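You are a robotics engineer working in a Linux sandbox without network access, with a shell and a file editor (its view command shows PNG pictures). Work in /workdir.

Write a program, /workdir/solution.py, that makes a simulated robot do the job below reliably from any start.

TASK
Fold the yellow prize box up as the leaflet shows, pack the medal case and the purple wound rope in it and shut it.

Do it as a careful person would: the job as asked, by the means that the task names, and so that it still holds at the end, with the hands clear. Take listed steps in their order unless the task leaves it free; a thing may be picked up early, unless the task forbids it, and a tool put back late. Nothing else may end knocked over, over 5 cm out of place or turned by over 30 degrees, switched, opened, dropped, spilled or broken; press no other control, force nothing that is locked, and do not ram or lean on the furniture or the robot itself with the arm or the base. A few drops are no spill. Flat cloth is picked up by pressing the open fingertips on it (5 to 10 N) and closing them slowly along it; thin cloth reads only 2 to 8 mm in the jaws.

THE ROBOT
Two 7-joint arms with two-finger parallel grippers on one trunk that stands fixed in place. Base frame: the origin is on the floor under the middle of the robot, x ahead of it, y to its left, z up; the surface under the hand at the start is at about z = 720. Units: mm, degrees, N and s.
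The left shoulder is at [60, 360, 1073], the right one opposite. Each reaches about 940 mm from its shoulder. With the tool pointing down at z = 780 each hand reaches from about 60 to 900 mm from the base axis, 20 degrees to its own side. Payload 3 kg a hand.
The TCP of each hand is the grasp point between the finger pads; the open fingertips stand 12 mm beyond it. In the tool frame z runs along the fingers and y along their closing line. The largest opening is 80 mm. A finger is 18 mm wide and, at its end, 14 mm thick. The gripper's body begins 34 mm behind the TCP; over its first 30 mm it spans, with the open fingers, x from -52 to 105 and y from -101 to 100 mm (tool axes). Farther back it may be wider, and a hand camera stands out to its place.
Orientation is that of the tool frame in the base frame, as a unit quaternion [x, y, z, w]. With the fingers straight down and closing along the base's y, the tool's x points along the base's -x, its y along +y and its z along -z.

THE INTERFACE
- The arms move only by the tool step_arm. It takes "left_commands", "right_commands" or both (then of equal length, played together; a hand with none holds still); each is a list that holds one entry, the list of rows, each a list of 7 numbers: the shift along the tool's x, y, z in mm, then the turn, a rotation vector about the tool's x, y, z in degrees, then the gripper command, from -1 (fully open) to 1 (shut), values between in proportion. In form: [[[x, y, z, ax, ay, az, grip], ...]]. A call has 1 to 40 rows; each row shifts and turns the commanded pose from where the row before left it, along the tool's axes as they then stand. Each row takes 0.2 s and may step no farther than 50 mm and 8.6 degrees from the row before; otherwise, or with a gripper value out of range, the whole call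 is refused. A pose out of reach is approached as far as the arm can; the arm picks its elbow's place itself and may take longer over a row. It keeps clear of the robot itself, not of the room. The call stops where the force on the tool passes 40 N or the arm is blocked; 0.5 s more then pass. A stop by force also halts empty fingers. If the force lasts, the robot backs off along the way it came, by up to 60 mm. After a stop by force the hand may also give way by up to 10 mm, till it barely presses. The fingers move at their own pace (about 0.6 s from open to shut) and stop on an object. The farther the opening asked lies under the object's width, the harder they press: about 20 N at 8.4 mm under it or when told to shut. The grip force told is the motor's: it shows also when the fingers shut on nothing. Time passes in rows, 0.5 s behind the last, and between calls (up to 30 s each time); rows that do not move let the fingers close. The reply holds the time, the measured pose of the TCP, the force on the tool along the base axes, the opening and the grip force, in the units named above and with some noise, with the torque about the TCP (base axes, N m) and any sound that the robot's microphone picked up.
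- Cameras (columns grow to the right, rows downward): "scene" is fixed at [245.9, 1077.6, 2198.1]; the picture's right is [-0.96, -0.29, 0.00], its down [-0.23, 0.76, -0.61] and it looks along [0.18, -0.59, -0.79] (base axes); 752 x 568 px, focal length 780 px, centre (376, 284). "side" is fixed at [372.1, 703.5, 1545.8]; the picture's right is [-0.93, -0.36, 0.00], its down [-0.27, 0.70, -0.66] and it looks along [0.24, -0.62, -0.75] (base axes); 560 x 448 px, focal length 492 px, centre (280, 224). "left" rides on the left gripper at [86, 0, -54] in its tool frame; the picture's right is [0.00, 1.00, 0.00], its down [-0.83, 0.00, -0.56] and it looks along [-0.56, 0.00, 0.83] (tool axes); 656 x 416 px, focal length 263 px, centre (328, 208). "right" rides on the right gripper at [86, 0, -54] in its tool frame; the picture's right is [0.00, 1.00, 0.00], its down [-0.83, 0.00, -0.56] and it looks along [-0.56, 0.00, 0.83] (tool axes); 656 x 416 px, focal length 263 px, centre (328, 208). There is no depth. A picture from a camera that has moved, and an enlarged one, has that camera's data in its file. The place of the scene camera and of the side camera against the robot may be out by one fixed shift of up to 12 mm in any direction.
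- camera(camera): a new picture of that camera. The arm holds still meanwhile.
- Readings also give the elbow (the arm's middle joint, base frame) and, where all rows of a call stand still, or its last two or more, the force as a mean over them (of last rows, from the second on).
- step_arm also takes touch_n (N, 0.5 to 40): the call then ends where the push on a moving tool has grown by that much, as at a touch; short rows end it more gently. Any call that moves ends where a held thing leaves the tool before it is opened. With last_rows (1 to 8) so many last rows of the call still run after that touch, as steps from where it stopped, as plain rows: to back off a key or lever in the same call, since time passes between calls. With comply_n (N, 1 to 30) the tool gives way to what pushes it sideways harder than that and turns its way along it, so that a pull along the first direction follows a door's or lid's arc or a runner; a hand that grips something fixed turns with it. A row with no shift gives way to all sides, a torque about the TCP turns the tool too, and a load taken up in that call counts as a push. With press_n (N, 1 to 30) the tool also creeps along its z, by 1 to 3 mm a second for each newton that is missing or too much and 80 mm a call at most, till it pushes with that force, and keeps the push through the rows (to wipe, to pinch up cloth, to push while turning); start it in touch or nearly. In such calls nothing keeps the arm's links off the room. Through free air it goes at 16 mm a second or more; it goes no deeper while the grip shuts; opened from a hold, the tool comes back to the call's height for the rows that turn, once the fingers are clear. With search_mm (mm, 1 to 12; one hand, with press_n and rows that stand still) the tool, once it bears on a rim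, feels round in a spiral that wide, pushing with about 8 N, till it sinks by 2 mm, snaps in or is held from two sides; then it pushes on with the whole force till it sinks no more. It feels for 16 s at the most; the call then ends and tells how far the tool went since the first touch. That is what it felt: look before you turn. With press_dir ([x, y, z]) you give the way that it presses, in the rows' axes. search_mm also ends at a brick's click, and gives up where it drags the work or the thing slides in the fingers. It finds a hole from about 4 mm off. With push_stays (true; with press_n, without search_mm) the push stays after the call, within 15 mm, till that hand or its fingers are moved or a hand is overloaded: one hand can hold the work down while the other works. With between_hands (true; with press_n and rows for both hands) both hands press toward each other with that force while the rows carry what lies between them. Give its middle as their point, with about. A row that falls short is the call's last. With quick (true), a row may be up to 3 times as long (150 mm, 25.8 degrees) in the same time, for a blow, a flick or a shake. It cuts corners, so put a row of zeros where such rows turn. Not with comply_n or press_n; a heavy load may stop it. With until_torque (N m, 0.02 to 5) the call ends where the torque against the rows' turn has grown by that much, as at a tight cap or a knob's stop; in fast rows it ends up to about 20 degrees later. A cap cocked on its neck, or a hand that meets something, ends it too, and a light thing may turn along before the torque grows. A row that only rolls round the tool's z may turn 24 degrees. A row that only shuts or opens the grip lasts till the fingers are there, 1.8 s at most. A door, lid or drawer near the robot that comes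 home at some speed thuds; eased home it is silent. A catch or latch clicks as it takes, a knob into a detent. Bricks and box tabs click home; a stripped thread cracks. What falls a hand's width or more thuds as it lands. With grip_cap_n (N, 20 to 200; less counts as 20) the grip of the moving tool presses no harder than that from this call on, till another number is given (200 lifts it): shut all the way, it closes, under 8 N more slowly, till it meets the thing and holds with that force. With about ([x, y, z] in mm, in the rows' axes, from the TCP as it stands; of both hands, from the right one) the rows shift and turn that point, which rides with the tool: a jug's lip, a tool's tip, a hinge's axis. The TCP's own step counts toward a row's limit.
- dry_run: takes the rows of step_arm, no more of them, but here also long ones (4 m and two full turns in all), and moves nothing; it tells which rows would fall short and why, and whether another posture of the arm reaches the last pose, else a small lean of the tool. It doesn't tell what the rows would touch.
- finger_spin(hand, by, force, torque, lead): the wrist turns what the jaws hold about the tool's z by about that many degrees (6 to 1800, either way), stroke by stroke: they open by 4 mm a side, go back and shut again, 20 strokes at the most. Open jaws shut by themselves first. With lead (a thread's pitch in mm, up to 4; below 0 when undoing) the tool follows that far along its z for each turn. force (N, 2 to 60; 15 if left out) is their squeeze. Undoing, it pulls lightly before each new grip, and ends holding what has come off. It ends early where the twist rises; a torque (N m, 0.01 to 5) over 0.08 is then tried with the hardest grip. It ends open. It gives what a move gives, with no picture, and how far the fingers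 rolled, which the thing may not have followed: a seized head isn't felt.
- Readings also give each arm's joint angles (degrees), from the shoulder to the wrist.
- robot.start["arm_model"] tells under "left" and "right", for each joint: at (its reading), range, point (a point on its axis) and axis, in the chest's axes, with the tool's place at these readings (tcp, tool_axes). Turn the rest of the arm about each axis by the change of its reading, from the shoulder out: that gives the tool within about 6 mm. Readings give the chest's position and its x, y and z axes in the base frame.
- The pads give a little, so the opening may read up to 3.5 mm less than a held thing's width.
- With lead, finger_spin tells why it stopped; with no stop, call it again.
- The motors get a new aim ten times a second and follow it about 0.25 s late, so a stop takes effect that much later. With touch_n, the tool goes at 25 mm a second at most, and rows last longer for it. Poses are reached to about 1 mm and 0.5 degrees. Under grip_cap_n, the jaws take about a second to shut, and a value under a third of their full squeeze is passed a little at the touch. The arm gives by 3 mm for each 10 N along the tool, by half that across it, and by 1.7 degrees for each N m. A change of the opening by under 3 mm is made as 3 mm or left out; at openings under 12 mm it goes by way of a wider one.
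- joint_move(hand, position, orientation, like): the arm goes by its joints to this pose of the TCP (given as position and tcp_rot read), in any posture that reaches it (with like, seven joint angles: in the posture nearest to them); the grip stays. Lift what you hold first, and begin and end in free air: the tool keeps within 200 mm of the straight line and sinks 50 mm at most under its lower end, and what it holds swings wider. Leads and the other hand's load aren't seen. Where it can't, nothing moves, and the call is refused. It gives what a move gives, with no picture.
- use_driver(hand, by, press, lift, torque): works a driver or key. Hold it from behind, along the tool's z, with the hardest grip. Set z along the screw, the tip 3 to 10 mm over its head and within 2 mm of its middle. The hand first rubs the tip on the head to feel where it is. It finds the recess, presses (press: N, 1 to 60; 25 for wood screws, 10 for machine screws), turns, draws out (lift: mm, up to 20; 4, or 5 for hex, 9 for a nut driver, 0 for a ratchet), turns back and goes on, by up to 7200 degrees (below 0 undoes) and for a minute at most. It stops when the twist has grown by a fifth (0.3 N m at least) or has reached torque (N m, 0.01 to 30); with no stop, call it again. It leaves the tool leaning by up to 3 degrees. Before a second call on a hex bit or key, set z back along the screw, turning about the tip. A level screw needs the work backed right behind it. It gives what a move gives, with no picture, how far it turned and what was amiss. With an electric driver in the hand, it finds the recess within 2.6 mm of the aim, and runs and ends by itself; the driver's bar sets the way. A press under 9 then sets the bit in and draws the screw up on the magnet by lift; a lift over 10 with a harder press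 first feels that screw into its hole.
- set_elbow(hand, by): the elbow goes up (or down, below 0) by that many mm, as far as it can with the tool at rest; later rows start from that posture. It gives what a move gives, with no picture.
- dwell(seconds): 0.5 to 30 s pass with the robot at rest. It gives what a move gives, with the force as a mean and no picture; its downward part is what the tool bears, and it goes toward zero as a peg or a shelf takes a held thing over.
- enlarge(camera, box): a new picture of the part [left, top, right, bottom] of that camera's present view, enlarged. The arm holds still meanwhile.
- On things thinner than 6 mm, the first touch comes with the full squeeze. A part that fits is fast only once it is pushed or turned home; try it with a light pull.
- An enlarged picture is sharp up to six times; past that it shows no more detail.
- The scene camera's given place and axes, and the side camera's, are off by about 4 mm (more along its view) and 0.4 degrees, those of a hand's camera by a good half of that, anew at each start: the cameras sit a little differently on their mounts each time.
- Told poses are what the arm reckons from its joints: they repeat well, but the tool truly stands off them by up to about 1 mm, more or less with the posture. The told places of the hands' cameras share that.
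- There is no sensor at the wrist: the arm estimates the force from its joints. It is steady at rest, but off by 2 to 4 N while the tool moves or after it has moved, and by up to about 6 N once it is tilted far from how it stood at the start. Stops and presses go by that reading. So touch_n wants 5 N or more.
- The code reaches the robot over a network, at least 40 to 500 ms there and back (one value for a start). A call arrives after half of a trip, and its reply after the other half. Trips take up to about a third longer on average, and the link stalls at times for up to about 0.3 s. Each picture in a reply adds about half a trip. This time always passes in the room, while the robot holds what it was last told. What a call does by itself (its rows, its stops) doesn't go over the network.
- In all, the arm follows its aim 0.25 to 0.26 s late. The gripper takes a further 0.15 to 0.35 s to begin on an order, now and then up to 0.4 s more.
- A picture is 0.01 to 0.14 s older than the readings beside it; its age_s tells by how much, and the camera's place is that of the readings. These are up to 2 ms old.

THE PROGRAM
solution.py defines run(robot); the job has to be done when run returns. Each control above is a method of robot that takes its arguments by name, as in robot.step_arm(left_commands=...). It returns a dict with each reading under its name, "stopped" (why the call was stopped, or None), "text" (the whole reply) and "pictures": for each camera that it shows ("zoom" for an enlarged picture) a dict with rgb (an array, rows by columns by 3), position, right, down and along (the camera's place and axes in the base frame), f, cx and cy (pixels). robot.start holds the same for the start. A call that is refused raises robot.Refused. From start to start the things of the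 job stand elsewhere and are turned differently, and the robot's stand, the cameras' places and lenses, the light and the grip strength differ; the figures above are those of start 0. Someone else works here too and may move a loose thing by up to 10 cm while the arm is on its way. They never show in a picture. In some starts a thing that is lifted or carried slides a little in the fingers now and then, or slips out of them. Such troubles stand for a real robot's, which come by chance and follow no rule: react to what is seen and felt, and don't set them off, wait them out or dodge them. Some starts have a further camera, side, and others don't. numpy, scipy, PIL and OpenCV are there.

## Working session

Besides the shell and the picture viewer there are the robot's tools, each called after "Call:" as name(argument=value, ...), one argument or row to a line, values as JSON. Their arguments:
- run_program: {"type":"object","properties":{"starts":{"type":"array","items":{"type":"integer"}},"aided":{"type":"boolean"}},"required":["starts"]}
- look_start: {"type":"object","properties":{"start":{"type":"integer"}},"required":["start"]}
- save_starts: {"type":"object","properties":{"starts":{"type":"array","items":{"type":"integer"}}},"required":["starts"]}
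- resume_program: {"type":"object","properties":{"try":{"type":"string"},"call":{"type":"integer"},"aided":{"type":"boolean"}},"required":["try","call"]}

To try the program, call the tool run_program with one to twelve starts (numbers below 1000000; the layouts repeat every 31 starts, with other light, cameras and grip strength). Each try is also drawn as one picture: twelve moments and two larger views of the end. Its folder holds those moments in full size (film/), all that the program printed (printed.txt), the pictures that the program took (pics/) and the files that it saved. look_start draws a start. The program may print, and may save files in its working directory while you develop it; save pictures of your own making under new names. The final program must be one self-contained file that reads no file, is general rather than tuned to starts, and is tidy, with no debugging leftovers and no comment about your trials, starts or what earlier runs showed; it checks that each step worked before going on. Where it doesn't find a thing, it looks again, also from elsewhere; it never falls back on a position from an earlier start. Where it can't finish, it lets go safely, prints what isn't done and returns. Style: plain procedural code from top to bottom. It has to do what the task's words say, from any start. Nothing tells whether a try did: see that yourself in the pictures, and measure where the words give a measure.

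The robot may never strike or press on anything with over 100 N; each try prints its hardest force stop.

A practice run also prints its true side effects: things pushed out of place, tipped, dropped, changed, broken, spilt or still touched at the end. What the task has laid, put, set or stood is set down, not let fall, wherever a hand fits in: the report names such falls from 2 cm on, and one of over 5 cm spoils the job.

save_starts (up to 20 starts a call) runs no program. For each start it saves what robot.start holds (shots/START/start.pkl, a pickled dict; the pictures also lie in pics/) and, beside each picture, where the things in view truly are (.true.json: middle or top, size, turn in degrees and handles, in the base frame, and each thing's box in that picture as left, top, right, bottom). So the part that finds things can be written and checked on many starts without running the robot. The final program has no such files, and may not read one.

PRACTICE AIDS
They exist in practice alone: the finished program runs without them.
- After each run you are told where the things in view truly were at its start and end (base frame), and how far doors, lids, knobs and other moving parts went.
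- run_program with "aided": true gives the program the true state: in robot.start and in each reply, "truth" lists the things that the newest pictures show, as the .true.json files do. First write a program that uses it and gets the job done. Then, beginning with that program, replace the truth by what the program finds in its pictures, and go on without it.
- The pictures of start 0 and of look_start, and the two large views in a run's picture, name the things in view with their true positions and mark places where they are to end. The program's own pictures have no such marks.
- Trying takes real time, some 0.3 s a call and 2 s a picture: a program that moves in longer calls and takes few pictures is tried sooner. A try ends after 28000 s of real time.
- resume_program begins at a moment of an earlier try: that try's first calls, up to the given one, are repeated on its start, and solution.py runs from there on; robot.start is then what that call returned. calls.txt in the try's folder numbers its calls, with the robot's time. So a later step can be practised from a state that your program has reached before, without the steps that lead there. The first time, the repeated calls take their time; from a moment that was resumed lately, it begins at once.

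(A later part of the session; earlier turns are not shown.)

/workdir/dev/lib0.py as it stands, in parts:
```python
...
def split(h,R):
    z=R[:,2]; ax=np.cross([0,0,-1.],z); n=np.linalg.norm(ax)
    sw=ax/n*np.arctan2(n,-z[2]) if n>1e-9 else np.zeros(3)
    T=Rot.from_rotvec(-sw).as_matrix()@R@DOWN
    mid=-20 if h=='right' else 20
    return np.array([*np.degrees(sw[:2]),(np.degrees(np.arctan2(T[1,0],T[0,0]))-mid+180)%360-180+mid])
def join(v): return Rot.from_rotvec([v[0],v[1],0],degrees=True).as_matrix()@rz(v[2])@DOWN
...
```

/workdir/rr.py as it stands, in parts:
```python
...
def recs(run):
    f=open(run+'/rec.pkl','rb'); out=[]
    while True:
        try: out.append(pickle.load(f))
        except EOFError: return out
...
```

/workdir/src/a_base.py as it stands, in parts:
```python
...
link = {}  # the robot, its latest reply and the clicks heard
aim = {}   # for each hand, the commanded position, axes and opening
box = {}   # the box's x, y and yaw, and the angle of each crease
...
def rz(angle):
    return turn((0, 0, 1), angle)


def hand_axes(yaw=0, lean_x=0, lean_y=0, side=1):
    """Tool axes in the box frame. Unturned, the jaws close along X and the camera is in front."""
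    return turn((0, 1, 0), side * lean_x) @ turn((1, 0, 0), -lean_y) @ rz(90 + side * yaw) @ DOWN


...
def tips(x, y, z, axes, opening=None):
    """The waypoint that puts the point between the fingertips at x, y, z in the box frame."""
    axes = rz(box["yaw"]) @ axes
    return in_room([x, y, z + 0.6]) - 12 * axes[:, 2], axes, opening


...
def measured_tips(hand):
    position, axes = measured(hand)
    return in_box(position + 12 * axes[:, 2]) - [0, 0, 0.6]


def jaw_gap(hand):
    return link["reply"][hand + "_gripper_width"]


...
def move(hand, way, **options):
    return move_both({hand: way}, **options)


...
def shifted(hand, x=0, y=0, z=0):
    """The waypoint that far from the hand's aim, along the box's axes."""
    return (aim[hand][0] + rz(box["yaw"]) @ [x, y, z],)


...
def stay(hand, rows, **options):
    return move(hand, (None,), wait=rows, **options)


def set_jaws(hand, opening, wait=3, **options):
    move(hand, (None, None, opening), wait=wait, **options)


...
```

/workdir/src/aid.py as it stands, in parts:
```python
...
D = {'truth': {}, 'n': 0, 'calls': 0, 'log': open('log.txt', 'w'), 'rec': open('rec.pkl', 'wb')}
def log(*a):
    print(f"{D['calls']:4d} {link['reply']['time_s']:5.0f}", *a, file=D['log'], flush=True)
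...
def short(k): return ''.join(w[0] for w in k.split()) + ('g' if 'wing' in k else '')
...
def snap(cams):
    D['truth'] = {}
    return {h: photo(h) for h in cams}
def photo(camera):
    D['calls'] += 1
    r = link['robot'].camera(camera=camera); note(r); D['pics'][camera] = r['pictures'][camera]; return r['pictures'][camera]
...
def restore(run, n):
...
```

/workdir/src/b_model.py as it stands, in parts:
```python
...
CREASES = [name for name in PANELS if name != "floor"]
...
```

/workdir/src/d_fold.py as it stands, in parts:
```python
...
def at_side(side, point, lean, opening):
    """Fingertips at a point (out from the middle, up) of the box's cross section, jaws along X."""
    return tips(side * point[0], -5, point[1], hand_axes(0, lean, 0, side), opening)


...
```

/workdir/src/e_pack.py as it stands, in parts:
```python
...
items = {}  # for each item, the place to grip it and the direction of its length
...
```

```bash
cd /workdir; cat src/aid.py src/cmp.py src/t1.py lg rr.py sheet.py; ls runs | tail -12
```

```text
# ======== practice overlay
import pickle, time, sys, traceback
np.set_printoptions(precision=1, suppress=True, linewidth=200)
D = {'truth': {}, 'n': 0, 'calls': 0, 'log': open('log.txt', 'w'), 'rec': open('rec.pkl', 'wb')}
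def log(*a):
    print(f"{D['calls']:4d} {link['reply']['time_s']:5.0f}", *a, file=D['log'], flush=True)
def where():
    return '/'.join(f.name for f in traceback.extract_stack() if f.filename == __file__ and f.name not in
        ('run', 'fold_box', 'pack_box', 'shut_box', 'job', 'call', 'move', 'move_both', 'where', 'log', '<lambda>', 'locate_box', 'survey', 'survey_from_sides', '_run', '_init', 'dump', 'plan_rows', 'stay'))
def note(r):
    t = r.get('truth')
    if t:
        if isinstance(t, dict): t = t.get('things', t)
        for x in t: D['truth'][x['name'].replace('yellow prize box ', '')] = x
_call = call
def call(tool, **k):
    D['calls'] += 1
    r = _call(tool, **k); note(r)
    pickle.dump((D['calls'], where(), tool, k, {a: b for a, b in r.items() if a not in ('pictures', 'truth')}, dict(box), dict(aim)), D['rec']); D['rec'].flush()
    for l in r['text'].split('\n'):
        if tool not in ('camera', 'enlarge') and not l.startswith(('left_', 'right_', 'left joints', 'right joints', 'time_s', 'chest', 'stops so')) and l.strip() and not (r['stopped'] and 'touch_n' in k):
            log('   >>', where(), l.replace('approached as far as the arm can: ','').replace('the force on the tool passed its limit','')[:110].split('(the read')[0])
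    if D.get('verbose') and tool == 'step_arm':
        log('   ', where(), *[f"{h[0]} {measured_tips(h)} F{np.array(r[h+'_force'])@rz(box['yaw'])} w{jaw_gap(h)}" for h in SIDES if h + '_commands' in k])
    return r
def _init(self, *a):
    Exception.__init__(self, *a); log('   MISS', where(), str(a[0])[:40], *[f"{h[0]}{measured_tips(h)} q{np.round(link['reply'][h+'_joint angles']).astype(int)}" for h in SIDES])
Miss.__init__ = _init
CEN = {'front wall': (0, -88.7), 'back wall': (0, 89.2), 'lid': (0, 176.5), 'tuck flap': (0, 260.2)}
for _n, _s in SIDES.items():
    CEN.update({_n + ' front ear': (_s * 124.6, -87.6), _n + ' back ear': (_s * 124.6, 87.7), _n + ' outer wall': (_s * 137, 0), _n + ' wall top': (_s * 173.8, 0), _n + ' inner wall': (_s * 210.1, 0), _n + ' lid wing': (_s * 116.8, 176.4)})
def true_box():
    T = D['truth']; new = {k: v['now'] for k, v in T.items() if k in CEN}
    A = {**box, **new}; src = []; dst = []
    if 'yellow prize box' in T: src.append([0, 0]); dst.append(T['yellow prize box']['centre'][:2])
    for k in new:
        q = k; ok = True
        while q != 'floor': ok &= q in new; q = PANELS[q][0]
        if ok or all(abs(A[c]) < 1 for c in CREASES): src.append(on_panel(k, *CEN[k], A)[:2]); dst.append(T[k]['centre'][:2])
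    src = np.array(src, float); dst = np.array(dst, float)
    if len(src) >= 4:
        a = src - src.mean(0); b = dst - dst.mean(0)
        A['yaw'] = np.degrees(np.arctan2((a[:, 0] * b[:, 1] - a[:, 1] * b[:, 0]).sum(), (a * b).sum()))
        A['x'], A['y'] = dst.mean(0) - rz(A['yaw'])[:2, :2] @ src.mean(0)
    elif 'yellow prize box' in T:
        A['x'], A['y'] = T['yellow prize box']['centre'][:2]; A['yaw'] = T['yellow prize box']['yaw']
    return A
def short(k): return ''.join(w[0] for w in k.split()) + ('g' if 'wing' in k else '')
def brief(A):
    return f"({A['x']:.1f},{A['y']:.1f},{A['yaw']:.1f}) " + ' '.join(f"{short(k)}{A[k]:.0f}" for k in CREASES if abs(A[k]) > 1.5)
def dump(kind, pics, **more):
    D['n'] += 1
    pics = {h: {**p, 'rgb': cv2.imencode('.png', p['rgb'])[1]} for h, p in pics.items()}
    pickle.dump(dict(kind=kind, where=where(), pics=pics, reply={k: v for k, v in link['reply'].items() if k not in ('pictures', 'truth')}, truth=dict(D['truth']), **more), open(f"d{D['n']:03d}.pkl", 'wb'))
def snap(cams):
    D['truth'] = {}
    return {h: photo(h) for h in cams}
def photo(camera):
    D['calls'] += 1
    r = link['robot'].camera(camera=camera); note(r); D['pics'][camera] = r['pictures'][camera]; return r['pictures'][camera]
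D['pics'] = {}
def restore(run, n):
    f = open(f'/workdir/runs/{run}/rec.pkl', 'rb')
    while True:
        c = pickle.load(f)
        if c[0] > n: break
        last = c
    box.update(last[5]); D['calls'] = n
    if last[1].endswith('hover') or 'press_n' in last[3]: take_aim(*SIDES); aim.update({h: (*aim[h][:2], last[6][h][2]) for h in SIDES})
    else: aim.update(last[6])
    import glob
    mounts.update(pickle.load(open(sorted(glob.glob(f'/workdir/runs/{run}/d*.pkl'))[-1], 'rb'))['mounts'])
def _run(robot):
    connect(robot); note(robot.start)
    try: job(robot); log('END')
    except Miss as e: log('FAILED', e); print('FAILED', e)
    except Exception: log(traceback.format_exc()); print(traceback.format_exc()[-600:])
def job(robot):
    fold_box(); pack_box(); shut_box()
run = _run

# ======== comparison overlay: logs what the vision finds against the truth, which steers nothing
def versus(A, T):
    return f"err({A['x']-T['x']:.1f},{A['y']-T['y']:.1f},{wrap(A['yaw']-T['yaw']):.1f}) " + ' '.join(f"{short(k)}!{T[k]:.0f}" for k in CREASES if abs(A[k] - T[k]) > 5)
_fit_outline = fit_outline
def fit_outline(views, state, slack, with_mounts=False):
    r = _fit_outline(views, state, slack, with_mounts); D['share'] = D.get('share', []) + [round(float(r[1]), 2)]
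    if with_mounts: log('mounts', mounts['left'], mounts['right'], round(r[1], 2), versus(r[0], true_box()) if D['truth'] else '')
    return r
_locate_box = locate_box
def locate_box(hands, creases):
    D['truth'] = {}; D['pics'] = {}; D['share'] = []; prior = dict(box)
    r = _locate_box(hands, creases); T = true_box() if D['truth'] else dict(box)
    dump('box', D['pics'], prior=prior, true=T, found=dict(box), hands=tuple(hands), creases=creases, mounts=dict(mounts))
    ch = ' '.join(f"{short(k)}{box[k]:.0f}" for k in CREASES if k in creases or abs(box[k] - prior[k]) > 3)
    log(f"d{D['n']}", where(), f"({box['x']:.0f},{box['y']:.0f},{box['yaw']:.0f})", ch, *D['share'], versus(box, T) if D['truth'] else '', '' if r else 'LOST')
    return r
_note_item = note_item
def note_item(item, views):
    _note_item(item, views); t = D['truth'].get(item); s = ''
    if len(views) == 1: dump('item', {views[0]['hand']: D['pics'][views[0]['hand']]}, item=item, mounts=dict(mounts))
    if item in items and t:
        s = f"err{(items[item][0] - t['centre'][:2]) @ rz(t['yaw'] + 90)[:2, :2] + [5 * (item == ROPE), 0]} {wrap(items[item][1] - t['yaw'] - 90, 0, 180):.1f} z{t['centre'][2]} tilt{t['tilt']}"
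    log(f"d{D['n']}", where(), item[:5], *((items[item][0].round(), round(items[item][1])) if item in items else ('unseen',)), s)
_is_packed = is_packed
def is_packed(item, views):
    r = _is_packed(item, views); t = D['truth'].get(item)
    log('packed', item[:5], r, *((in_box(t['centre']), round(wrap(t['yaw'] + 90 - box['yaw'], 0, 180)), t['tilt']) if t else ()))
    return r
_find_table_edge = find_table_edge
def find_table_edge(views):
    r = _find_table_edge(views); log('edge', r); return r
def tell(tag):
    snap(['right','scene']); T = D['truth']
    log(tag, ' '.join(f"{short(k)}{T[k]['now']:.1f}" for k in CREASES if k in T and ('right' in k or 'wall' in k) and 'wing' not in k and 'left' not in k), T.get('yellow prize box', {}).get('tilt'), 'clicks', link['clicks'], 'g', link['reply']['right_grasp_force'])
def job(robot):
    restore('095_start3', 300); D['verbose'] = True
    side = 1; worker = 'right'
    move(worker, at_side(side, (90, 29), -12, None), speed=30, spin=20)
    move(worker, at_side(side, (103, 29), -12, 0), speed=15, wait=5, grip_cap_n=200)
    move(worker, at_side(side, (100, 28), 0, None), speed=30, spin=15, grip_cap_n=20); tell('upright')
    stay(worker, 10, press_n=30, push_stays=True); tell('pressed')
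    x0 = measured_tips(worker)[0]
    set_jaws(worker, 14, press_n=30, push_stays=True); tell('open')
    for lean in (-2, -4, -6, -8, -10, -12):
        z = measured_tips(worker)[2]
        move(worker, at_side(side, (x0 + 1 - 46 * sin(lean), z), lean, None), spin=8, wait=4, press_n=30, push_stays=True); tell(f'lean {lean}')
        if link['clicks']: return
#!/bin/bash
for d in "$@"; do echo "== $d"; cut -c1-${W:-170} $d/log.txt; done
import sys,pickle,numpy as np
from vt import *
def recs(run):
    f=open(run+'/rec.pkl','rb'); out=[]
    while True:
        try: out.append(pickle.load(f))
        except EOFError: return out
if __name__=='__main__':
    a,b=int(sys.argv[2]),int(sys.argv[3])
    np.set_printoptions(precision=1)
    for n,w,tool,k,r,B,A in recs(sys.argv[1]):
        if a<=n<=b:
            box.update(B); link['reply']=r; s=''
            for h in SIDES:
                if h+'_commands' in k:
                    rows=k[h+'_commands'][0]; at=in_box(A[h][0]+12*A[h][1][:,2])-[0,0,.6]
                    s+=f" {h[0]}{measured_tips(h)} aim{at} F{np.array(r[h+'_force'])@rz(B['yaw'])} w{jaw_gap(h)}/{A[h][2]} g{r[h+'_grasp_force']} n{len(rows)}"
            print(n,w.split('/')[-1],tool if tool!='step_arm' else '',s,{x:y for x,y in k.items() if 'commands' not in x and tool=='step_arm'} or '','CLICK' if 'click' in r['text'] else '',(r['stopped'] or '')[:30])
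import sys,glob,cv2,numpy as np
from ld import load
run=sys.argv[1]; ids=[int(a) for a in sys.argv[2].split(',')]
ims=[]
for i in ids:
    d=load(f'{run}/d{i:03d}.pkl')
    for h,p in d['pics'].items():
        im=p['rgb'][:,:,::-1].copy(); cv2.putText(im,f"{i} {h} {d['where']}",(5,20),0,.6,(0,0,255),2); ims.append(im)
while len(ims)%3: ims.append(ims[0]*0)
cv2.imwrite('/tmp/sheet.png',np.vstack([np.hstack(ims[i:i+3]) for i in range(0,len(ims),3)]))
090_start5
091_start18
091_start2
092_start18
093_start18
094_start18
095_start2
095_start3
096_start3
097_start3
098_start3
099_start3
```

```bash
cd /workdir; cat > src/t1.py <<'EOF'
def tell(tag):
    snap(['scene']); T = D['truth']
    if 'right wall top' not in T or 'right inner wall' not in T: photo('right')
    r = link['reply']
    log(tag, ' '.join(f"{short(k)}{T[k]['now']:.1f}" for k in CREASES if k in T and ('right' in k or 'wall' in k) and 'wing' not in k and 'left' not in k), T.get('yellow prize box', {}).get('tilt'), 'c', link['clicks'], 'g', r['right_grasp_force'], f"{measured_tips('right')} F{np.array(r['right_force'])@rz(box['yaw'])} w{jaw_gap('right')}")
def job(robot):
    restore('095_start3', 300)
    side = 1; worker = 'right'
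    tell('start')
    move(worker, at_side(side, (90, 29), -12, None), speed=30, spin=20); tell('leant')
    move(worker, at_side(side, (103, 29), -12, 0), speed=15, wait=5, grip_cap_n=200); tell('shut')
    move(worker, at_side(side, (100, 28), 0, None), speed=30, spin=15, grip_cap_n=20); tell('upright')
    set_jaws(worker, 6); tell('ask6')
    for f in (5, 10, 15, 20, 25, 30):
        stay(worker, 8, press_n=f, push_stays=True); tell(f'press {f}')
    for pitch in (5, -5, 5, -5, 0):
        x, y, z = measured_tips(worker)
        axes = rz(box['yaw']) @ hand_axes(0, 0, pitch)
        move(worker, (aim[worker][0], axes), spin=10, wait=2, press_n=30, push_stays=True); tell(f'pitch {pitch}')
        if link['clicks']: return
EOF
./b src/aid.py src/t1.py
```

```text
(no output)
```

Call:
resume_program(
  try="095_start3",
  call=300,
  aided=true,
)

```text
start 3: the program ran to its end; ended at 621 s after 31 calls; force stops 0; side effects: prize box right side is still touched; prize box right inner is still touched; prize box right roll is still touched; picture: runs/100_start3/film.png
truly, at the start (base frame, mm): yellow prize box middle [580.0, 79.0, 721.0], turned 72.0 degrees; medal case middle [727.0, -309.0, 728.0], turned 147.0 degrees; yellow prize box inside top [576.0, 80.0, 723.0], turned 72.0 degrees; purple wound rope middle [748.0, 313.0, 736.0], turned 99.0 degrees; yellow prize box left inner wall middle [517.0, -121.0, 721.0], turned to 0.0 degrees (shut 90.0, open 0.0); yellow prize box left wall top middle [528.0, -87.0, 721.0], turned to 0.0 degrees (shut 90.0, open 0.0); yellow prize box left front ear middle [626.0, -66.0, 721.0], turned to -0.0 degrees (shut 90.0, open 0.0); yellow prize box left outer wall middle [539.0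, -51.0, 721.0], turned to -0.0 degrees (shut 90.0, open 0.0); yellow prize box right lid wing middle [447.0, 244.0, 721.0], turned to 0.0 degrees (shut 90.0, open 0.0); yellow prize box right back ear middle [534.0, 224.0, 721.0], turned to 0.0 degrees (shut 90.0, open 0.0); yellow prize box left back ear middle [459.0, -13.0, 721.0], turned to 0.0 degrees (shut 90.0, open 0.0); yellow prize box lid middle [412.0, 132.0, 721.0], turned to -0.0 degrees (shut 90.0, open 0.0); yellow prize box right wall top middle [633.0, 245.0, 721.0], turned to 0.0 degrees (shut 90.0, open 0.0); yellow prize box right outer wall middle [621.0, 210.0, 721.0], turned to -0.0 degrees (shut 90.0, open 0.0); yellow prize box front wall middle [665.0, 52.0, 721.0], turned to 0.0 degrees (shut 90.0, open 0.0); yellow prize box right inner wall middle [643.0, 280.0, 721.0], turned to 0.0 degrees (shut 90.0, open 0.0)
truly, at the end (base frame, mm): yellow prize box middle [448.0, 48.0, 722.0], turned -89.0 degrees; medal case middle [727.0, -309.0, 728.0], turned 147.0 degrees; purple wound rope middle [605.0, 405.0, 736.0], turned 90.0 degrees; yellow prize box right inner wall middle [449.0, -49.0, 756.0], turned to 91.0 degrees (shut 90.0, open 0.0); yellow prize box right outer wall middle [449.0, -56.0, 755.0], turned to 89.9 degrees (shut 90.0, open 0.0); yellow prize box right front ear middle [417.0, -53.0, 754.0], turned to 89.5 degrees (shut 90.0, open 0.0); yellow prize box right wall top middle [449.0, -53.0, 789.0], turned to 89.4 degrees (shut 90.0, open 0.0); yellow prize box right back ear middle [482.0, -52.0, 755.0], turned to 89.5 degrees (shut 90.0, open 0.0); yellow prize box right lid wing middle [514.0, -69.0, 842.0], turned to 0.2 degrees (shut 90.0, open 0.0); yellow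 prize box front wall middle [391.0, 47.0, 755.0], turned to 88.0 degrees (shut 90.0, open 0.0); yellow prize box back wall middle [506.0, 48.0, 756.0], turned to 85.6 degrees (shut 90.0, open 0.0); yellow prize box left inner wall middle [446.0, 249.0, 764.0], turned to 0.9 degrees (shut 90.0, open 0.0); yellow prize box left lid wing middle [512.0, 164.0, 843.0], turned to 0.2 degrees (shut 90.0, open 0.0); yellow prize box left wall top middle [446.0, 216.0, 749.0], turned to 0.7 degrees (shut 90.0, open 0.0); yellow prize box lid middle [513.0, 48.0, 843.0], turned to -0.4 degrees (shut 90.0, open 0.0); yellow prize box left front ear middle [415.0, 146.0, 755.0], turned to 91.9 degrees (shut 90.0, open 0.0)
truly, parts that move: yellow prize box left inner wall turns from 90 (shut) to 0 (open) degrees: 0 at the start, 0 to 1 on the way, 0.9 at the end; yellow prize box left wall top turns from 90 (shut) to 0 (open) degrees: 0 at the start, 0 to 0.9 on the way, 0.7 at the end; yellow prize box left front ear turns from 90 (shut) to 0 (open) degrees: -0 at the start, -0 to 92 on the way, 91.9 at the end; yellow prize box left outer wall turns from 90 (shut) to 0 (open) degrees: -0 at the start, -0 to 22.4 on the way, 22.1 at the end; yellow prize box right lid wing turns from 90 (shut) to 0 (open) degrees: 0 at the start, 0 to 0.2 on the way, 0.2 at the end; yellow prize box right back ear turns from 90 (shut) to 0 (open) degrees: 0 at the start, 0 to 90 on the way, 89.5 at the end; yellow prize box left back ear turns from 90 (shut) to 0 (open) degrees: 0 at the start, 0 to 0 on the way, 0 at the end; yellow prize box lid turns from 90 (shut) to 0 (open) degrees: -0 at the start, -0.5 to -0 on the way, -0.4 at the end
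```

```bash
cd /workdir; ./lg runs/$(ls runs | tail -1)
```

```text
== runs/100_start3
 301   587 start fw87.2 bw79.4 rfe92.9 rbe89.1 row88.3 rwt68.0 riw77.8 0 c 0 g 1.8 [89.1 -4.5 27.5] F[ 3.5 -2.1  2. ] w36.5
 303   589 leant fw87.2 bw79.2 rfe92.0 rbe89.2 row88.8 rwt65.4 riw89.4 0 c 0 g 0.3 [89.2 -4.  28.4] F[ 1.8 -1.5  1. ] w36.5
 305   592 shut fw87.2 bw80.0 rfe89.9 rbe90.0 row90.3 rwt60.2 riw119.4 0 c 0 g 18.6 [101.4  -4.2  29.6] F[ 2.3 -1.9  3.2] w11.8
 307   594 upright fw87.2 bw80.3 rfe89.9 rbe90.0 row90.4 rwt59.2 riw120.4 0 c 0 g 23.4 [99.4 -4.4 27.1] F[ 1.6 -1.1  0.2] w9.0
 309   596 ask6 fw87.2 bw80.4 rfe89.9 rbe90.0 row90.4 rwt59.6 riw120.0 0 c 0 g 9.4 [99.4 -4.4 27.1] F[ 1.7 -1.1 -0.1] w9.0
 311   598 press 5 fw87.2 bw80.6 rfe89.9 rbe90.0 row90.4 rwt60.2 riw119.4 0 c 0 g 9.8 [99.4 -4.3 27.1] F[ 2.7 -2.3  4.8] w9.0
 313   601 press 10 fw87.2 bw80.7 rfe90.0 rbe90.0 row90.4 rwt60.7 riw118.9 0 c 0 g 10.5 [99.1 -4.  26.9] F[ 4.  -4.   9.8] w9.0
 315   604 press 15 fw87.2 bw80.9 rfe90.0 rbe90.0 row90.4 rwt61.0 riw118.6 0 c 0 g 9.2 [98.7 -3.3 25.4] F[ 4.2 -4.1 13.6] w9.0
 317   606 press 20 fw87.2 bw81.1 rfe89.9 rbe90.0 row90.3 rwt61.9 riw117.7 0 c 0 g 9.9 [98.6 -3.1 25.3] F[ 5.2 -4.3 21.6] w9.0
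 319   609 press 25 fw87.2 bw81.5 rfe89.7 rbe89.7 row90.1 rwt65.7 riw114.2 0 c 0 g 10.2 [98.6 -2.9 24.9] F[ 6.4 -5.3 24.7] w9.3
 321   612 press 30 fw87.2 bw81.8 rfe89.7 rbe89.7 row90.1 rwt68.2 riw111.8 0 c 0 g 10.2 [98.6 -2.5 24.5] F[ 7.7 -7.5 31.3] w9.3
 323   614 pitch 5 fw87.2 bw82.1 rfe89.7 rbe89.7 row90.2 rwt72.8 riw107.4 0 c 0 g 10.7 [96.4 -3.9 24.8] F[  5.1 -10.8  30.8] w9.3
 325   616 pitch -5 fw87.2 bw82.7 rfe89.6 rbe89.6 row90.0 rwt79.8 riw100.5 0 c 0 g 10.9 [96.4 -1.  23.6] F[ 2.6 -1.6 27.8] w9.6
 327   618 pitch 5 fw87.9 bw83.3 rfe89.7 rbe89.7 row90.1 rwt84.4 riw96.0 0 c 0 g 10.9 [96.3 -2.4 23.2] F[ 4.1 -5.7 30. ] w9.6
 329   620 pitch -5 fw87.9 bw83.8 rfe89.6 rbe89.6 row90.0 rwt88.9 riw91.5 0 c 0 g 10.4 [96.7 -0.5 22.5] F[ 1.6 -0.6 30.4] w9.6
 331   621 pitch 0 fw88.0 bw85.6 rfe89.5 rbe89.5 row89.9 rwt89.4 riw91.0 0 c 0 g 10.7 [96.6 -0.5 22.5] F[ 3.1 -1.1 29.7] w9.6
 331   621 END
```

```bash
cd /workdir; tail -12 runs/100_start3/calls.txt | cut -c1-200; python3 rr.py runs/100_start3 320 331; grep -n -i "click" runs/098_start3/log.txt; tail -8 runs/098_start3/log.txt | cut -c1-200
```

```text
320 611.9 s step_arm
321 612.0 s camera
322 613.7 s step_arm
323 613.8 s camera
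324 615.7 s step_arm
325 615.9 s camera
326 617.8 s step_arm
327 617.9 s camera
328 619.8 s step_arm
329 619.9 s camera
330 621.2 s step_arm
331 621.4 s camera
320    r[98.6 -2.5 24.5] aim[98.6 -2.9 24.9] F[ 7.7 -7.5 31.3] w9.3/6 g10.2 n9 {'press_n': 30, 'push_stays': True}  
322    r[96.4 -3.9 24.8] aim[98.5 -3.7 24.5] F[  5.1 -10.8  30.8] w9.3/6 g10.7 n5 {'press_n': 30, 'push_stays': True}  
324    r[96.4 -1.  23.6] aim[96.5 -2.3 24.8] F[ 2.6 -1.6 27.8] w9.6/6 g10.9 n6 {'press_n': 30, 'push_stays': True}  
326    r[96.3 -2.4 23.2] aim[96.5 -2.4 23.6] F[ 4.1 -5.7 30. ] w9.6/6 g10.9 n6 {'press_n': 30, 'push_stays': True}  
328    r[96.7 -0.5 22.5] aim[96.2 -1.1 23.2] F[ 1.6 -0.6 30.4] w9.6/6 g10.4 n6 {'press_n': 30, 'push_stays': True}  
330    r[96.6 -0.5 22.5] aim[96.7 -0.8 22.5] F[ 3.1 -1.1 29.7] w9.6/6 g10.7 n3 {'press_n': 30, 'push_stays': True}  
4: 305   594 upright fw87.2 bw80.3 rfe89.9 rbe90.0 row90.4 rwt59.0 riw120.5 0 clicks 0 g 23.4
6: 308   597 pressed fw87.2 bw80.7 rfe89.9 rbe90.0 row90.4 rwt60.5 riw119.1 0 clicks 0 g 22.8
8: 311   600 lean -5 fw87.2 bw81.3 rfe90.0 rbe90.0 row90.4 rwt65.2 riw114.7 0 clicks 0 g 22.7
10: 314   602 lean -10 fw87.3 bw81.8 rfe90.0 rbe90.0 row90.4 rwt69.3 riw110.7 0 clicks 0 g 23.1
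12: 317   605 lean -15 fw87.3 bw82.2 rfe90.0 rbe90.0 row90.4 rwt73.3 riw106.9 0 clicks 0 g 23.2
14: 320   608 lean -10 fw87.3 bw82.4 rfe89.5 rbe89.5 row89.9 rwt73.7 riw106.5 3 clicks 0 g 22.7
16: 323   611 lean -5 fw87.3 bw82.4 rfe89.5 rbe89.7 row89.8 rwt74.0 riw106.2 8 clicks 0 g 22.8
18: 326   614 lean 0 fw87.3 bw82.4 rfe89.5 rbe89.7 row89.8 rwt74.3 riw105.9 12 clicks 0 g 22.6
20: 329   617 lean -5 fw87.3 bw82.4 rfe89.5 rbe89.7 row89.8 rwt74.7 riw105.4 7 clicks 0 g 23.0
22: 332   620 lean -10 fw87.3 bw82.4 rfe89.5 rbe89.7 row89.8 rwt76.2 riw104.0 3 clicks 0 g 23.4
23: 333   622    >>  heard: click, click
25: 335   622 lean -15 fw87.4 bw83.0 rfe89.6 rbe89.9 row90.1 rwt80.8 riw99.6 0 clicks 2 g 23.3
 327   617      r [98.5 -5.7 23.7] F[ 7.8 -2.8 30.2] w12.5
 329   617 lean -5 fw87.3 bw82.4 rfe89.5 rbe89.7 row89.8 rwt74.7 riw105.4 7 clicks 0 g 23.0
 330   620      r [97.9 -5.5 23.9] F[-3.2 -2.5 30.8] w12.5
 332   620 lean -10 fw87.3 bw82.4 rfe89.5 rbe89.7 row89.8 rwt76.2 riw104.0 3 clicks 0 g 23.4
 333   622    >>  heard: click, click
 333   622      r [100.7  -4.9  23.5] F[-8.  -1.2 31.3] w13.1
 335   622 lean -15 fw87.4 bw83.0 rfe89.6 rbe89.9 row90.1 rwt80.8 riw99.6 0 clicks 2 g 23.3
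 335   622 END
```

```bash
cd /workdir; python3 - <<'EOF'
s=open('src/t1.py').read()
s=s[:s.index('def job')]
open('src/tell.py','w').write(s)
EOF
cat > src/t1.py <<'EOF'
def job(robot):
    restore('095_start3', 300)
    side = 1; worker = 'right'
    move(worker, at_side(side, (90, 29), -12, None), speed=30, spin=20)
    move(worker, at_side(side, (103, 29), -12, 0), speed=15, wait=5, grip_cap_n=200)
    move(worker, at_side(side, (100, 27), 0, None), speed=30, spin=15, grip_cap_n=20)
    set_jaws(worker, 6); tell('ask6')
    stay(worker, 8, press_n=30, push_stays=True)
    for k in range(4):
        move(worker, [tips(100, -5, measured_tips(worker)[2], hand_axes(0, 0, pitch)) for pitch in (5, -5, 0)], spin=12, wait=1, press_n=30)
        tell(f'cycle {k}')
        if link['clicks']: break
    move(worker, at_side(side, (100, 28), 0, 30)); tell('open')
    move(worker, at_side(side, (100, 90), 0, 30)); tell('up')
EOF
./b src/aid.py src/tell.py src/t1.py
```

```text
(no output)
```

Call:
resume_program(
  try="095_start3",
  call=300,
  aided=true,
)

```text
start 3: the program ran to its end; ended at 611 s after 15 calls; force stops 0; side effects: none; picture: runs/101_start3/film.png
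truly, at the start (base frame, mm): yellow prize box middle [580.0, 79.0, 721.0], turned 72.0 degrees; medal case middle [727.0, -309.0, 728.0], turned 147.0 degrees; yellow prize box inside top [576.0, 80.0, 723.0], turned 72.0 degrees; purple wound rope middle [748.0, 313.0, 736.0], turned 99.0 degrees; yellow prize box left inner wall middle [517.0, -121.0, 721.0], turned to 0.0 degrees (shut 90.0, open 0.0); yellow prize box left wall top middle [528.0, -87.0, 721.0], turned to 0.0 degrees (shut 90.0, open 0.0); yellow prize box left front ear middle [626.0, -66.0, 721.0], turned to -0.0 degrees (shut 90.0, open 0.0); yellow prize box left outer wall middle [539.0, -51.0, 721.0], turned to -0.0 degrees (shut 90.0, open 0.0); yellow prize box right lid wing middle [447.0, 244.0, 721.0], turned to 0.0 degrees (shut 90.0, open 0.0); yellow prize box right back ear middle [534.0, 224.0, 721.0], turned to 0.0 degrees (shut 90.0, open 0.0); yellow prize box left back ear middle [459.0, -13.0, 721.0], turned to 0.0 degrees (shut 90.0, open 0.0); yellow prize box lid middle [412.0, 132.0, 721.0], turned to -0.0 degrees (shut 90.0, open 0.0); yellow prize box right wall top middle [633.0, 245.0, 721.0], turned to 0.0 degrees (shut 90.0, open 0.0); yellow prize box right outer wall middle [621.0, 210.0, 721.0], turned to -0.0 degrees (shut 90.0, open 0.0); yellow prize box front wall middle [665.0, 52.0, 721.0], turned to 0.0 degrees (shut 90.0, open 0.0); yellow prize box right inner wall middle [643.0, 280.0, 721.0], turned to 0.0 degrees (shut 90.0, open 0.0)
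truly, at the end (base frame, mm): yellow prize box middle [445.0, 41.0, 721.0], turned -89.0 degrees; medal case middle [727.0, -309.0, 728.0], turned 147.0 degrees; yellow prize box inside top [449.0, 41.0, 723.0], turned -89.0 degrees; purple wound rope middle [605.0, 405.0, 736.0], turned 90.0 degrees; yellow prize box right wall top middle [447.0, -59.0, 789.0], turned to 87.2 degrees (shut 90.0, open 0.0); yellow prize box right inner wall middle [447.0, -55.0, 756.0], turned to 92.2 degrees (shut 90.0, open 0.0); yellow prize box right outer wall middle [447.0, -62.0, 755.0], turned to 89.6 degrees (shut 90.0, open 0.0); yellow prize box right front ear middle [415.0, -59.0, 754.0], turned to 89.5 degrees (shut 90.0, open 0.0); yellow prize box right back ear middle [480.0, -58.0, 755.0], turned to 89.5 degrees (shut 90.0, open 0.0); yellow prize box right lid wing middle [512.0, -74.0, 842.0], turned to 0.2 degrees (shut 90.0, open 0.0); yellow prize box left inner wall middle [441.0, 244.0, 762.0], turned to 0.8 degrees (shut 90.0, open 0.0); yellow prize box left lid wing middle [508.0, 159.0, 842.0], turned to 0.3 degrees (shut 90.0, open 0.0); yellow prize box lid middle [510.0, 43.0, 842.0], turned to -0.4 degrees (shut 90.0, open 0.0); yellow prize box front wall middle [389.0, 40.0, 755.0], turned to 88.0 degrees (shut 90.0, open 0.0); yellow prize box back wall middle [503.0, 42.0, 755.0], turned to 85.8 degrees (shut 90.0, open 0.0); yellow prize box left wall top middle [442.0, 210.0, 747.0], turned to 0.6 degrees (shut 90.0, open 0.0)
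truly, parts that move: yellow prize box left inner wall turns from 90 (shut) to 0 (open) degrees: 0 at the start, 0 to 1 on the way, 0.8 at the end; yellow prize box left wall top turns from 90 (shut) to 0 (open) degrees: 0 at the start, 0 to 0.9 on the way, 0.6 at the end; yellow prize box left front ear turns from 90 (shut) to 0 (open) degrees: -0 at the start, -0 to 91.9 on the way, 91.8 at the end; yellow prize box left outer wall turns from 90 (shut) to 0 (open) degrees: -0 at the start, -0 to 22.4 on the way, 21.5 at the end; yellow prize box right lid wing turns from 90 (shut) to 0 (open) degrees: 0 at the start, 0 to 0.2 on the way, 0.2 at the end; yellow prize box right back ear turns from 90 (shut) to 0 (open) degrees: 0 at the start, 0 to 90 on the way, 89.5 at the end; yellow prize box left back ear turns from 90 (shut) to 0 (open) degrees: 0 at the start, 0 to 0 on the way, 0 at the end; yellow prize box lid turns from 90 (shut) to 0 (open) degrees: -0 at the start, -0.5 to -0 on the way, -0.4 at the end
FAILED the right hand fell short
```

```bash
cd /workdir; ./lg runs/$(ls runs | tail -1)
```

```text
== runs/101_start3
 305   596 ask6 fw87.2 bw80.5 rfe89.9 rbe90.0 row90.4 rwt59.7 riw119.8 0 c 0 g 9.2 [99.3 -4.5 27.1] F[ 2.4 -0.4  2.4] w9.0
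 308   601 cycle 0 fw87.2 bw81.7 rfe89.6 rbe89.6 row90.0 rwt68.7 riw111.3 0 c 0 g 10.1 [97.3 -2.9 24.6] F[ 2.6 -1.8 30.4] w9.3
 310   604 cycle 1 fw87.2 bw82.5 rfe89.5 rbe89.5 row90.0 rwt78.0 riw102.3 0 c 0 g 10.7 [99.1 -4.5 23.5] F[-1.1 -0.8 30.5] w9.3
 311   608    >>  heard: click, click
 312   608 cycle 2 fw88.0 bw83.4 rfe89.5 rbe89.5 row89.7 rwt86.1 riw94.3 0 c 2 g 10.4 [100.   -5.4  22.6] F[-0.3 -3.9 30. ] w9.3
 314   609 open fw88.0 bw83.7 rfe89.5 rbe89.4 row89.6 rwt87.9 riw92.5 1 c 2 g 0.0 [101.2  -6.5  22.8] F[-0.9 -2.9 20.1] w30.4
 315   611    MISS  the right hand fell short l[-199.4  -19.5  149.8] q[ 74 -11 -61 159 -21  28  34] r[103.9  -6.7  76.6] q[ 50  20 -11 138  10  24  29]
 315   611 FAILED the right hand fell short
```

```bash
cd /workdir; cat > src/t1.py <<'EOF'
def job(robot):
    restore('095_start3', 300)
    side = 1; worker = 'right'
    move(worker, at_side(side, (90, 29), -12, None), speed=30, spin=20)
    move(worker, at_side(side, (103, 29), -12, 0), speed=15, wait=5, grip_cap_n=200)
    move(worker, at_side(side, (100, 27), 0, None), speed=30, spin=15, grip_cap_n=20)
    set_jaws(worker, 6); tell('ask6')
    for f in (15, 15, 20, 20, 20, 24, 24, 24, 30, 30):
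        move(worker, [tips(100, -5, measured_tips(worker)[2], hand_axes(0, 0, pitch)) for pitch in (8, -8, 0)], spin=15, wait=1, press_n=f)
        tell(f'cycle {f}')
        if link['clicks']: break
    move(worker, shifted(worker, z=12)); tell('lift')
EOF
./b src/aid.py src/tell.py src/t1.py
```

```text
(no output)
```

Call:
resume_program(
  try="095_start3",
  call=300,
  aided=true,
)

```text
start 3: the program ran to its end; ended at 613 s after 17 calls; force stops 0; side effects: prize box right side is still touched; prize box right inner is still touched; prize box right roll is still touched; picture: runs/102_start3/film.png
truly, at the start (base frame, mm): yellow prize box middle [580.0, 79.0, 721.0], turned 72.0 degrees; medal case middle [727.0, -309.0, 728.0], turned 147.0 degrees; yellow prize box inside top [576.0, 80.0, 723.0], turned 72.0 degrees; purple wound rope middle [748.0, 313.0, 736.0], turned 99.0 degrees; yellow prize box left inner wall middle [517.0, -121.0, 721.0], turned to 0.0 degrees (shut 90.0, open 0.0); yellow prize box left wall top middle [528.0, -87.0, 721.0], turned to 0.0 degrees (shut 90.0, open 0.0); yellow prize box left front ear middle [626.0, -66.0, 721.0], turned to -0.0 degrees (shut 90.0, open 0.0); yellow prize box left outer wall middle [539.0, -51.0, 721.0], turned to -0.0 degrees (shut 90.0, open 0.0); yellow prize box right lid wing middle [447.0, 244.0, 721.0], turned to 0.0 degrees (shut 90.0, open 0.0); yellow prize box right back ear middle [534.0, 224.0, 721.0], turned to 0.0 degrees (shut 90.0, open 0.0); yellow prize box left back ear middle [459.0, -13.0, 721.0], turned to 0.0 degrees (shut 90.0, open 0.0); yellow prize box lid middle [412.0, 132.0, 721.0], turned to -0.0 degrees (shut 90.0, open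 0.0); yellow prize box right wall top middle [633.0, 245.0, 721.0], turned to 0.0 degrees (shut 90.0, open 0.0); yellow prize box right outer wall middle [621.0, 210.0, 721.0], turned to -0.0 degrees (shut 90.0, open 0.0); yellow prize box front wall middle [665.0, 52.0, 721.0], turned to 0.0 degrees (shut 90.0, open 0.0); yellow prize box right inner wall middle [643.0, 280.0, 721.0], turned to 0.0 degrees (shut 90.0, open 0.0)
truly, at the end (base frame, mm): yellow prize box middle [445.0, 41.0, 724.0], turned -89.0 degrees; medal case middle [727.0, -309.0, 728.0], turned 147.0 degrees; purple wound rope middle [605.0, 405.0, 736.0], turned 90.0 degrees; yellow prize box right inner wall middle [448.0, -55.0, 760.0], turned to 100.3 degrees (shut 90.0, open 0.0); yellow prize box right outer wall middle [448.0, -62.0, 758.0], turned to 89.7 degrees (shut 90.0, open 0.0); yellow prize box right front ear middle [416.0, -59.0, 758.0], turned to 89.5 degrees (shut 90.0, open 0.0); yellow prize box right wall top middle [448.0, -58.0, 792.0], turned to 80.0 degrees (shut 90.0, open 0.0); yellow prize box right back ear middle [481.0, -58.0, 758.0], turned to 89.5 degrees (shut 90.0, open 0.0); yellow prize box right lid wing middle [515.0, -73.0, 844.0], turned to 0.2 degrees (shut 90.0, open 0.0); yellow prize box front wall middle [389.0, 40.0, 758.0], turned to 87.8 degrees (shut 90.0, open 0.0); yellow prize box back wall middle [504.0, 43.0, 756.0], turned to 85.5 degrees (shut 90.0, open 0.0); yellow prize box left inner wall middle [441.0, 244.0, 762.0], turned to 0.9 degrees (shut 90.0, open 0.0); yellow prize box left lid wing middle [510.0, 161.0, 842.0], turned to 0.2 degrees (shut 90.0, open 0.0); yellow prize box left wall top middle [441.0, 210.0, 748.0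], turned to 0.7 degrees (shut 90.0, open 0.0); yellow prize box lid middle [512.0, 44.0, 843.0], turned to -0.4 degrees (shut 90.0, open 0.0); yellow prize box left front ear middle [411.0, 140.0, 756.0], turned to 91.8 degrees (shut 90.0, open 0.0)
truly, parts that move: yellow prize box left inner wall turns from 90 (shut) to 0 (open) degrees: 0 at the start, 0 to 1 on the way, 0.9 at the end; yellow prize box left wall top turns from 90 (shut) to 0 (open) degrees: 0 at the start, 0 to 0.9 on the way, 0.7 at the end; yellow prize box left front ear turns from 90 (shut) to 0 (open) degrees: -0 at the start, -0 to 91.9 on the way, 91.8 at the end; yellow prize box left outer wall turns from 90 (shut) to 0 (open) degrees: -0 at the start, -0 to 22.4 on the way, 21.8 at the end; yellow prize box right lid wing turns from 90 (shut) to 0 (open) degrees: 0 at the start, 0 to 0.2 on the way, 0.2 at the end; yellow prize box right back ear turns from 90 (shut) to 0 (open) degrees: 0 at the start, 0 to 90 on the way, 89.5 at the end; yellow prize box left back ear turns from 90 (shut) to 0 (open) degrees: 0 at the start, 0 to 0 on the way, 0 at the end; yellow prize box lid turns from 90 (shut) to 0 (open) degrees: -0 at the start, -0.5 to -0 on the way, -0.4 at the end
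```

```bash
cd /workdir; ./lg runs/$(ls runs | tail -1)
```

```text
== runs/102_start3
 305   595 ask6 fw87.2 bw80.4 rfe89.9 rbe90.0 row90.4 rwt59.7 riw119.9 0 c 0 g 9.3 [99.  -4.5 27.3] F[2.8 0.2 2.6] w9.0
 307   598 cycle 15 fw87.2 bw80.9 rfe89.9 rbe90.0 row90.3 rwt60.9 riw118.7 0 c 0 g 9.9 [97.8 -3.2 25.6] F[ 3.1 -0.2 14.8] w9.0
 309   602 cycle 15 fw87.2 bw81.3 rfe89.7 rbe89.8 row90.2 rwt64.3 riw115.5 0 c 0 g 10.5 [99.5 -4.6 25.2] F[ 2.4  1.1 13.3] w9.0
 311   605 cycle 20 fw87.2 bw81.8 rfe89.6 rbe89.6 row90.0 rwt68.3 riw111.7 0 c 0 g 9.7 [99.7 -4.8 24.7] F[-0.5 -2.  18.8] w9.3
 313   609 cycle 20 fw87.2 bw82.2 rfe89.6 rbe89.6 row90.0 rwt72.4 riw107.7 0 c 0 g 10.2 [100.6  -4.8  24.4] F[ 2.2 -0.5 20.7] w9.3
 314   612    >>  heard: click, click
 315   612 cycle 20 fw87.7 bw83.0 rfe89.6 rbe89.5 row90.0 rwt80.0 riw100.3 0 c 2 g 10.7 [99.5 -4.7 23.4] F[ 0.9 -2.1 18.4] w9.3
 317   613 lift fw87.8 bw85.5 rfe89.5 rbe89.5 row89.7 rwt80.0 riw100.3 1 c 2 g 11.0 [102.3  -6.3  26.5] F[ 0.9 -0.4 -2.9] w9.3
 317   613 END
```

```bash
cd /workdir; python3 - <<'EOF'
from rr import recs
for run in ('094_start18','095_start2','095_start3'):
    R=recs('runs/'+run)
    print(run, 'max grip', max(r['right_grasp_force'] for n,w,t,k,r,B,A in R), max(r['left_grasp_force'] for n,w,t,k,r,B,A in R))
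    seen=0
    for n,w,t,k,r,B,A in R:
        if r['stopped'] and 'held' in r['stopped']:
            print(n,w,{h:A[h][2] for h in A}, [len(v[0]) for a,v in k.items() if 'commands' in a], r['right_gripper_width'], r['left_gripper_width'])
            if not seen: print('   ', [l for l in r['text'].split('\n') if not l.startswith(('left_','right_','chest'))], r['stopped']); seen=1
EOF
W=200 ./lg runs/095_start2
```

```text
094_start18 max grip 45.3 45.6
095_start2 max grip 28.5 28.4
350 build_second_side/latch_side_wall {'left': 9.7, 'right': 30} [2] 30.3 9.6
    ['time_s: 696.0', "left joints allow a turn about the tool's z of: [280.0, -140.0]", 'stops so far: 1, the hardest at 40 N', 'stopped in row 2 (left hand): the held thing left the tool; the commanded pose is now the measured one'] stopped in row 2 (left hand): the held thing left the tool; the commanded pose is now the measured one
425 fold_wing {'left': 8, 'right': 70} [23] 69.6 7.8
466 shut_lid/tuck_lid_in {'left': np.float64(44.781770798763546), 'right': 70} [33] 69.9 45.1
095_start3 max grip 23.4 23.5
== runs/095_start2
   6     8 d1 first_look (454,-64,-100) llwg-4 rbe-13 rlwg-5 0.61 0.61 0.65 err(-0.0,0.3,0.6) rbe!0 
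  15    21 mounts [ 0.8  1.5 -3.5  0.2 -0.2 -0.2] [ 5.  -0.2  4.4 -0.2  0.2 -0.1] 0.78 err(-1.0,-0.4,-0.1) rbe!0
  20    26 d2 first_look (453,-64,-100) l-2 tf-7 rfe-3 rbe-4 rlwg-1 0.63 0.63 0.69 err(-0.5,0.1,0.7)  
  29    38 mounts [ 0.6  5.  -1.8 -0.4 -0.2 -0.1] [ 2.2 -2.4  5.8  0.  -0.1 -0.1] 0.87 err(-0.7,-0.3,0.1) 
  29    38 d2 first_look/note_item medal [ 586. -336.] 55 err[ 0.1 -1.5] 0.1 z728.0 tilt0
  29    38 d2 first_look/note_item purpl [533. 313.] -66 err[-1.1 -8.2] 2.2 z736.0 tilt0
  29    38 edge 300.0
  31    42 d3 park/find_item/note_item medal [ 586. -336.] 54 err[-0.5 -1.8] -0.6 z728.0 tilt0
  33    45 d4 park/find_item/note_item purpl [539. 312.] -67 err[ 1.6 -3.1] 1.0 z736.0 tilt0
  42    63 d5 park/find_item/note_item purpl [609. 404.] 0 err[-0.3 -1.4] -0.2 z736.0 tilt0
  47    68 d6  (453,-64,-101)  0.89 err(-0.6,0.0,0.0)  
  57    90 d7 slide_blank (438,56,-100)  0.88 err(-1.0,-0.7,0.0)  
  67   113 d8 slide_blank (438,34,-64)  0.89 err(-0.3,0.2,-0.0)  
  77   136 d9 slide_blank (437,11,-36)  0.91 err(0.0,0.1,-0.1) tf!-0 
  81   147    >> slide_blank stopped in row 11 (left hand):  at 40 N 
  81   147    MISS slide_blank stopped in row 11 (left hand): the force l[-57.8 131.5   5.4] q[ -5  33  26 145   7   1  11] r[ 79.5 -49.1   6.2] q[  0  37  26 137 -21   4  39]
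  87   156 d10 slide_blank (439,14,-26)  0.92 err(-0.1,-0.1,0.1) tf!0 
  97   177 d11 slide_blank (447,8,-13)  0.92 err(0.0,0.0,0.1) tf!0 
 107   195 d12 slide_blank (457,9,-8)  0.92 err(-0.0,0.0,0.1) tf!0 
 117   210 d13 slide_blank (463,10,-6)  0.93 err(0.1,0.0,0.1) tf!0 
 127   226 d14 slide_blank (465,10,-5)  0.92 err(-0.0,0.1,0.1) tf!0 
 147   264 d15 raise_front_wall (466,11,-5) fw16 0.92 err(0.1,0.1,0.1) tf!0 
 160   297 d16 raise_front_wall (469,13,-4) fw88 0.86 err(-0.0,-0.1,0.1) tf!0 lfe!-22 rfe!-22 
 172   320 d17 carry_blank (439,46,-90) fw88 0.81 err(-0.3,-0.0,-0.0) lfe!-22 rfe!-22 
 187   348 d18 fold_back_ear (440,48,-90) rbe18 0.82 err(-0.5,-0.1,-0.0) lfe!-22 rfe!-22 
 200   381 d19 fold_back_ear (440,48,-90) rbe94 0.8 err(-0.3,0.1,-0.0) lfe!-22 rfe!-22 
 215   410 d20 fold_back_ear (441,47,-90) lbe19 0.81 err(-0.4,-0.2,0.0) lfe!-22 rfe!-22 
 228   443 d21 fold_back_ear (441,47,-90) lbe93 0.8 err(-0.3,-0.2,-0.0) lfe!-22 rfe!-22 
 241   472 d22 fold_front_ear (443,48,-89) fw85 rfe95 0.84 err(-0.2,-0.3,0.0) lfe!-22 
 254   500 d23 fold_front_ear (443,47,-90) fw85 lfe100 0.88 err(-0.1,-0.3,-0.1) lfe!92 
 269   530 d24 crease_side_flap (444,48,-89) fw85 row27 0.88 err(-0.5,0.0,-0.1) lfe!92 rwt!1 
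 284   559 d25 crease_side_flap (445,46,-90) fw85 low25 0.9 err(-0.3,-0.5,0.1) lfe!92 rwt!1 
 290   574 d26 build_first_side (442,42,-90) bw83 0.78 0.75 err(0.3,-3.0,-0.1) tf!0 lfe!92 
 321   632    >> build_first_side/latch_side_wall heard: click, click
 333   658 d27 build_first_side (535,42,-90) low21 0.78 0.79 err(-0.5,0.8,-0.2) tf!0 lfe!91 
 337   667 d28 build_second_side (534,42,-90)  0.85 err(-1.3,-0.3,-0.3) tf!0 lfe!91 
 350   696    >> build_second_side/latch_side_wall stopped in row 2 (left hand): the held thing left the tool; the commanded pose is now the measured one
 350   696    MISS build_second_side/latch_side_wall stopped in row 2 (left hand): the held t l[-99.3  -5.5  24.6] q[ 30  30  -4 132   6  18  20] r[200.1 -19.6 150.1] q[-21  14  44 138 -17  33  36]
 354   702    >> build_second_side/latch_side_wall heard: click, click
 365   720 d29 build_second_side (536,41,-90) l2 0.78 0.75 err(-0.8,-1.0,0.6) tf!0 
 367   725 d30 pack/find_item/note_item medal [ 586. -335.] 54 err[-0.6 -1.8] -0.5 z728.0 tilt0
 381   755 d31 pack (536,40,-90)  0.77 0.76 err(-0.4,-1.6,0.2) tf!0 
 381   755 packed medal True [-1.5 -7.6 11. ] 90 0
 383   760 d32 pack/find_item/note_item purpl [609. 404.] 0 err[-0.3 -1.5] -0.1 z736.0 tilt0
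 398   791 d33 pack (536,40,-90)  0.74 0.74 err(-0.4,-1.7,0.3) tf!0 
 398   791 packed purpl True [ 4.5 -1.6 36. ] 0 0
 405   803 d34 turn_hands_level (532,42,-90) fw100 bw85 tf0 lfe123 lwt85 llwg0 rbe115 row88 rwt82 0.66 0.66 0.73 err(-3.9,0.9,0.3) lfe!90 
 418   835 d35 fold_wing (531,41,-90) l5 rlwg91 0.78 0.77 err(-4.6,0.5,0.1) lfe!90 lwt!92 rbe!90 
 425   854    >> fold_wing stopped in row 10 (left hand): the held thing left the tool; the commanded pose is now the measured one
 425   854    MISS fold_wing stopped in row 10 (left hand): the held  l[-69.6  52.6 129.5] q[ -9  43  13 116  87  82  22] r[95.7 -6.  77.8] q[ -9  46  21 122  91  71  13]
 432   862 d36 fold_wing (531,42,-90) l2 llwg82 0.75 0.75 err(-4.0,0.9,0.1) lfe!90 lwt!92 rbe!90 rwt!92 
 445   892 d37 fold_wing (531,43,-90) l3 llwg93 0.74 0.74 err(-4.2,1.4,0.2) lfe!90 lwt!92 rbe!90 rwt!92 
 460   924 d38 crease_tuck_flap (532,43,-90) l3 tf43 0.78 0.79 err(-3.1,1.2,-0.0) lfe!90 lwt!92 rbe!90 rwt!92 
 466   944    >> shut_lid/tuck_lid_in stopped in row 31 (left hand): the held thing left the tool; the commanded pose is now the measured one
 466   944    MISS shut_lid/tuck_lid_in stopped in row 31 (left hand): the held  l[-64.   15.8 148.7] q[ -8  36  12 125  90  83  41] r[96.2 -5.  77.8] q[ -9  46  21 121  90  71  14]
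 473   953 d39 shut_lid (532,41,-90) l9 tf61 0.83 err(-3.6,-0.8,-0.1) lfe!90 lwt!92 rbe!90 rwt!92 
 490   990 d40 shut_lid (533,41,-89) l87 tf95 0.84 err(-2.3,-0.9,-0.3) lfe!90 lwt!92 rbe!90 rwt!92 
 499  1006 d41 shut_lid (534,41,-89) l91 0.87 err(-1.7,-1.3,-0.0) lfe!90 lwt!92 rbe!90 rwt!92 
 499  1006 END
```

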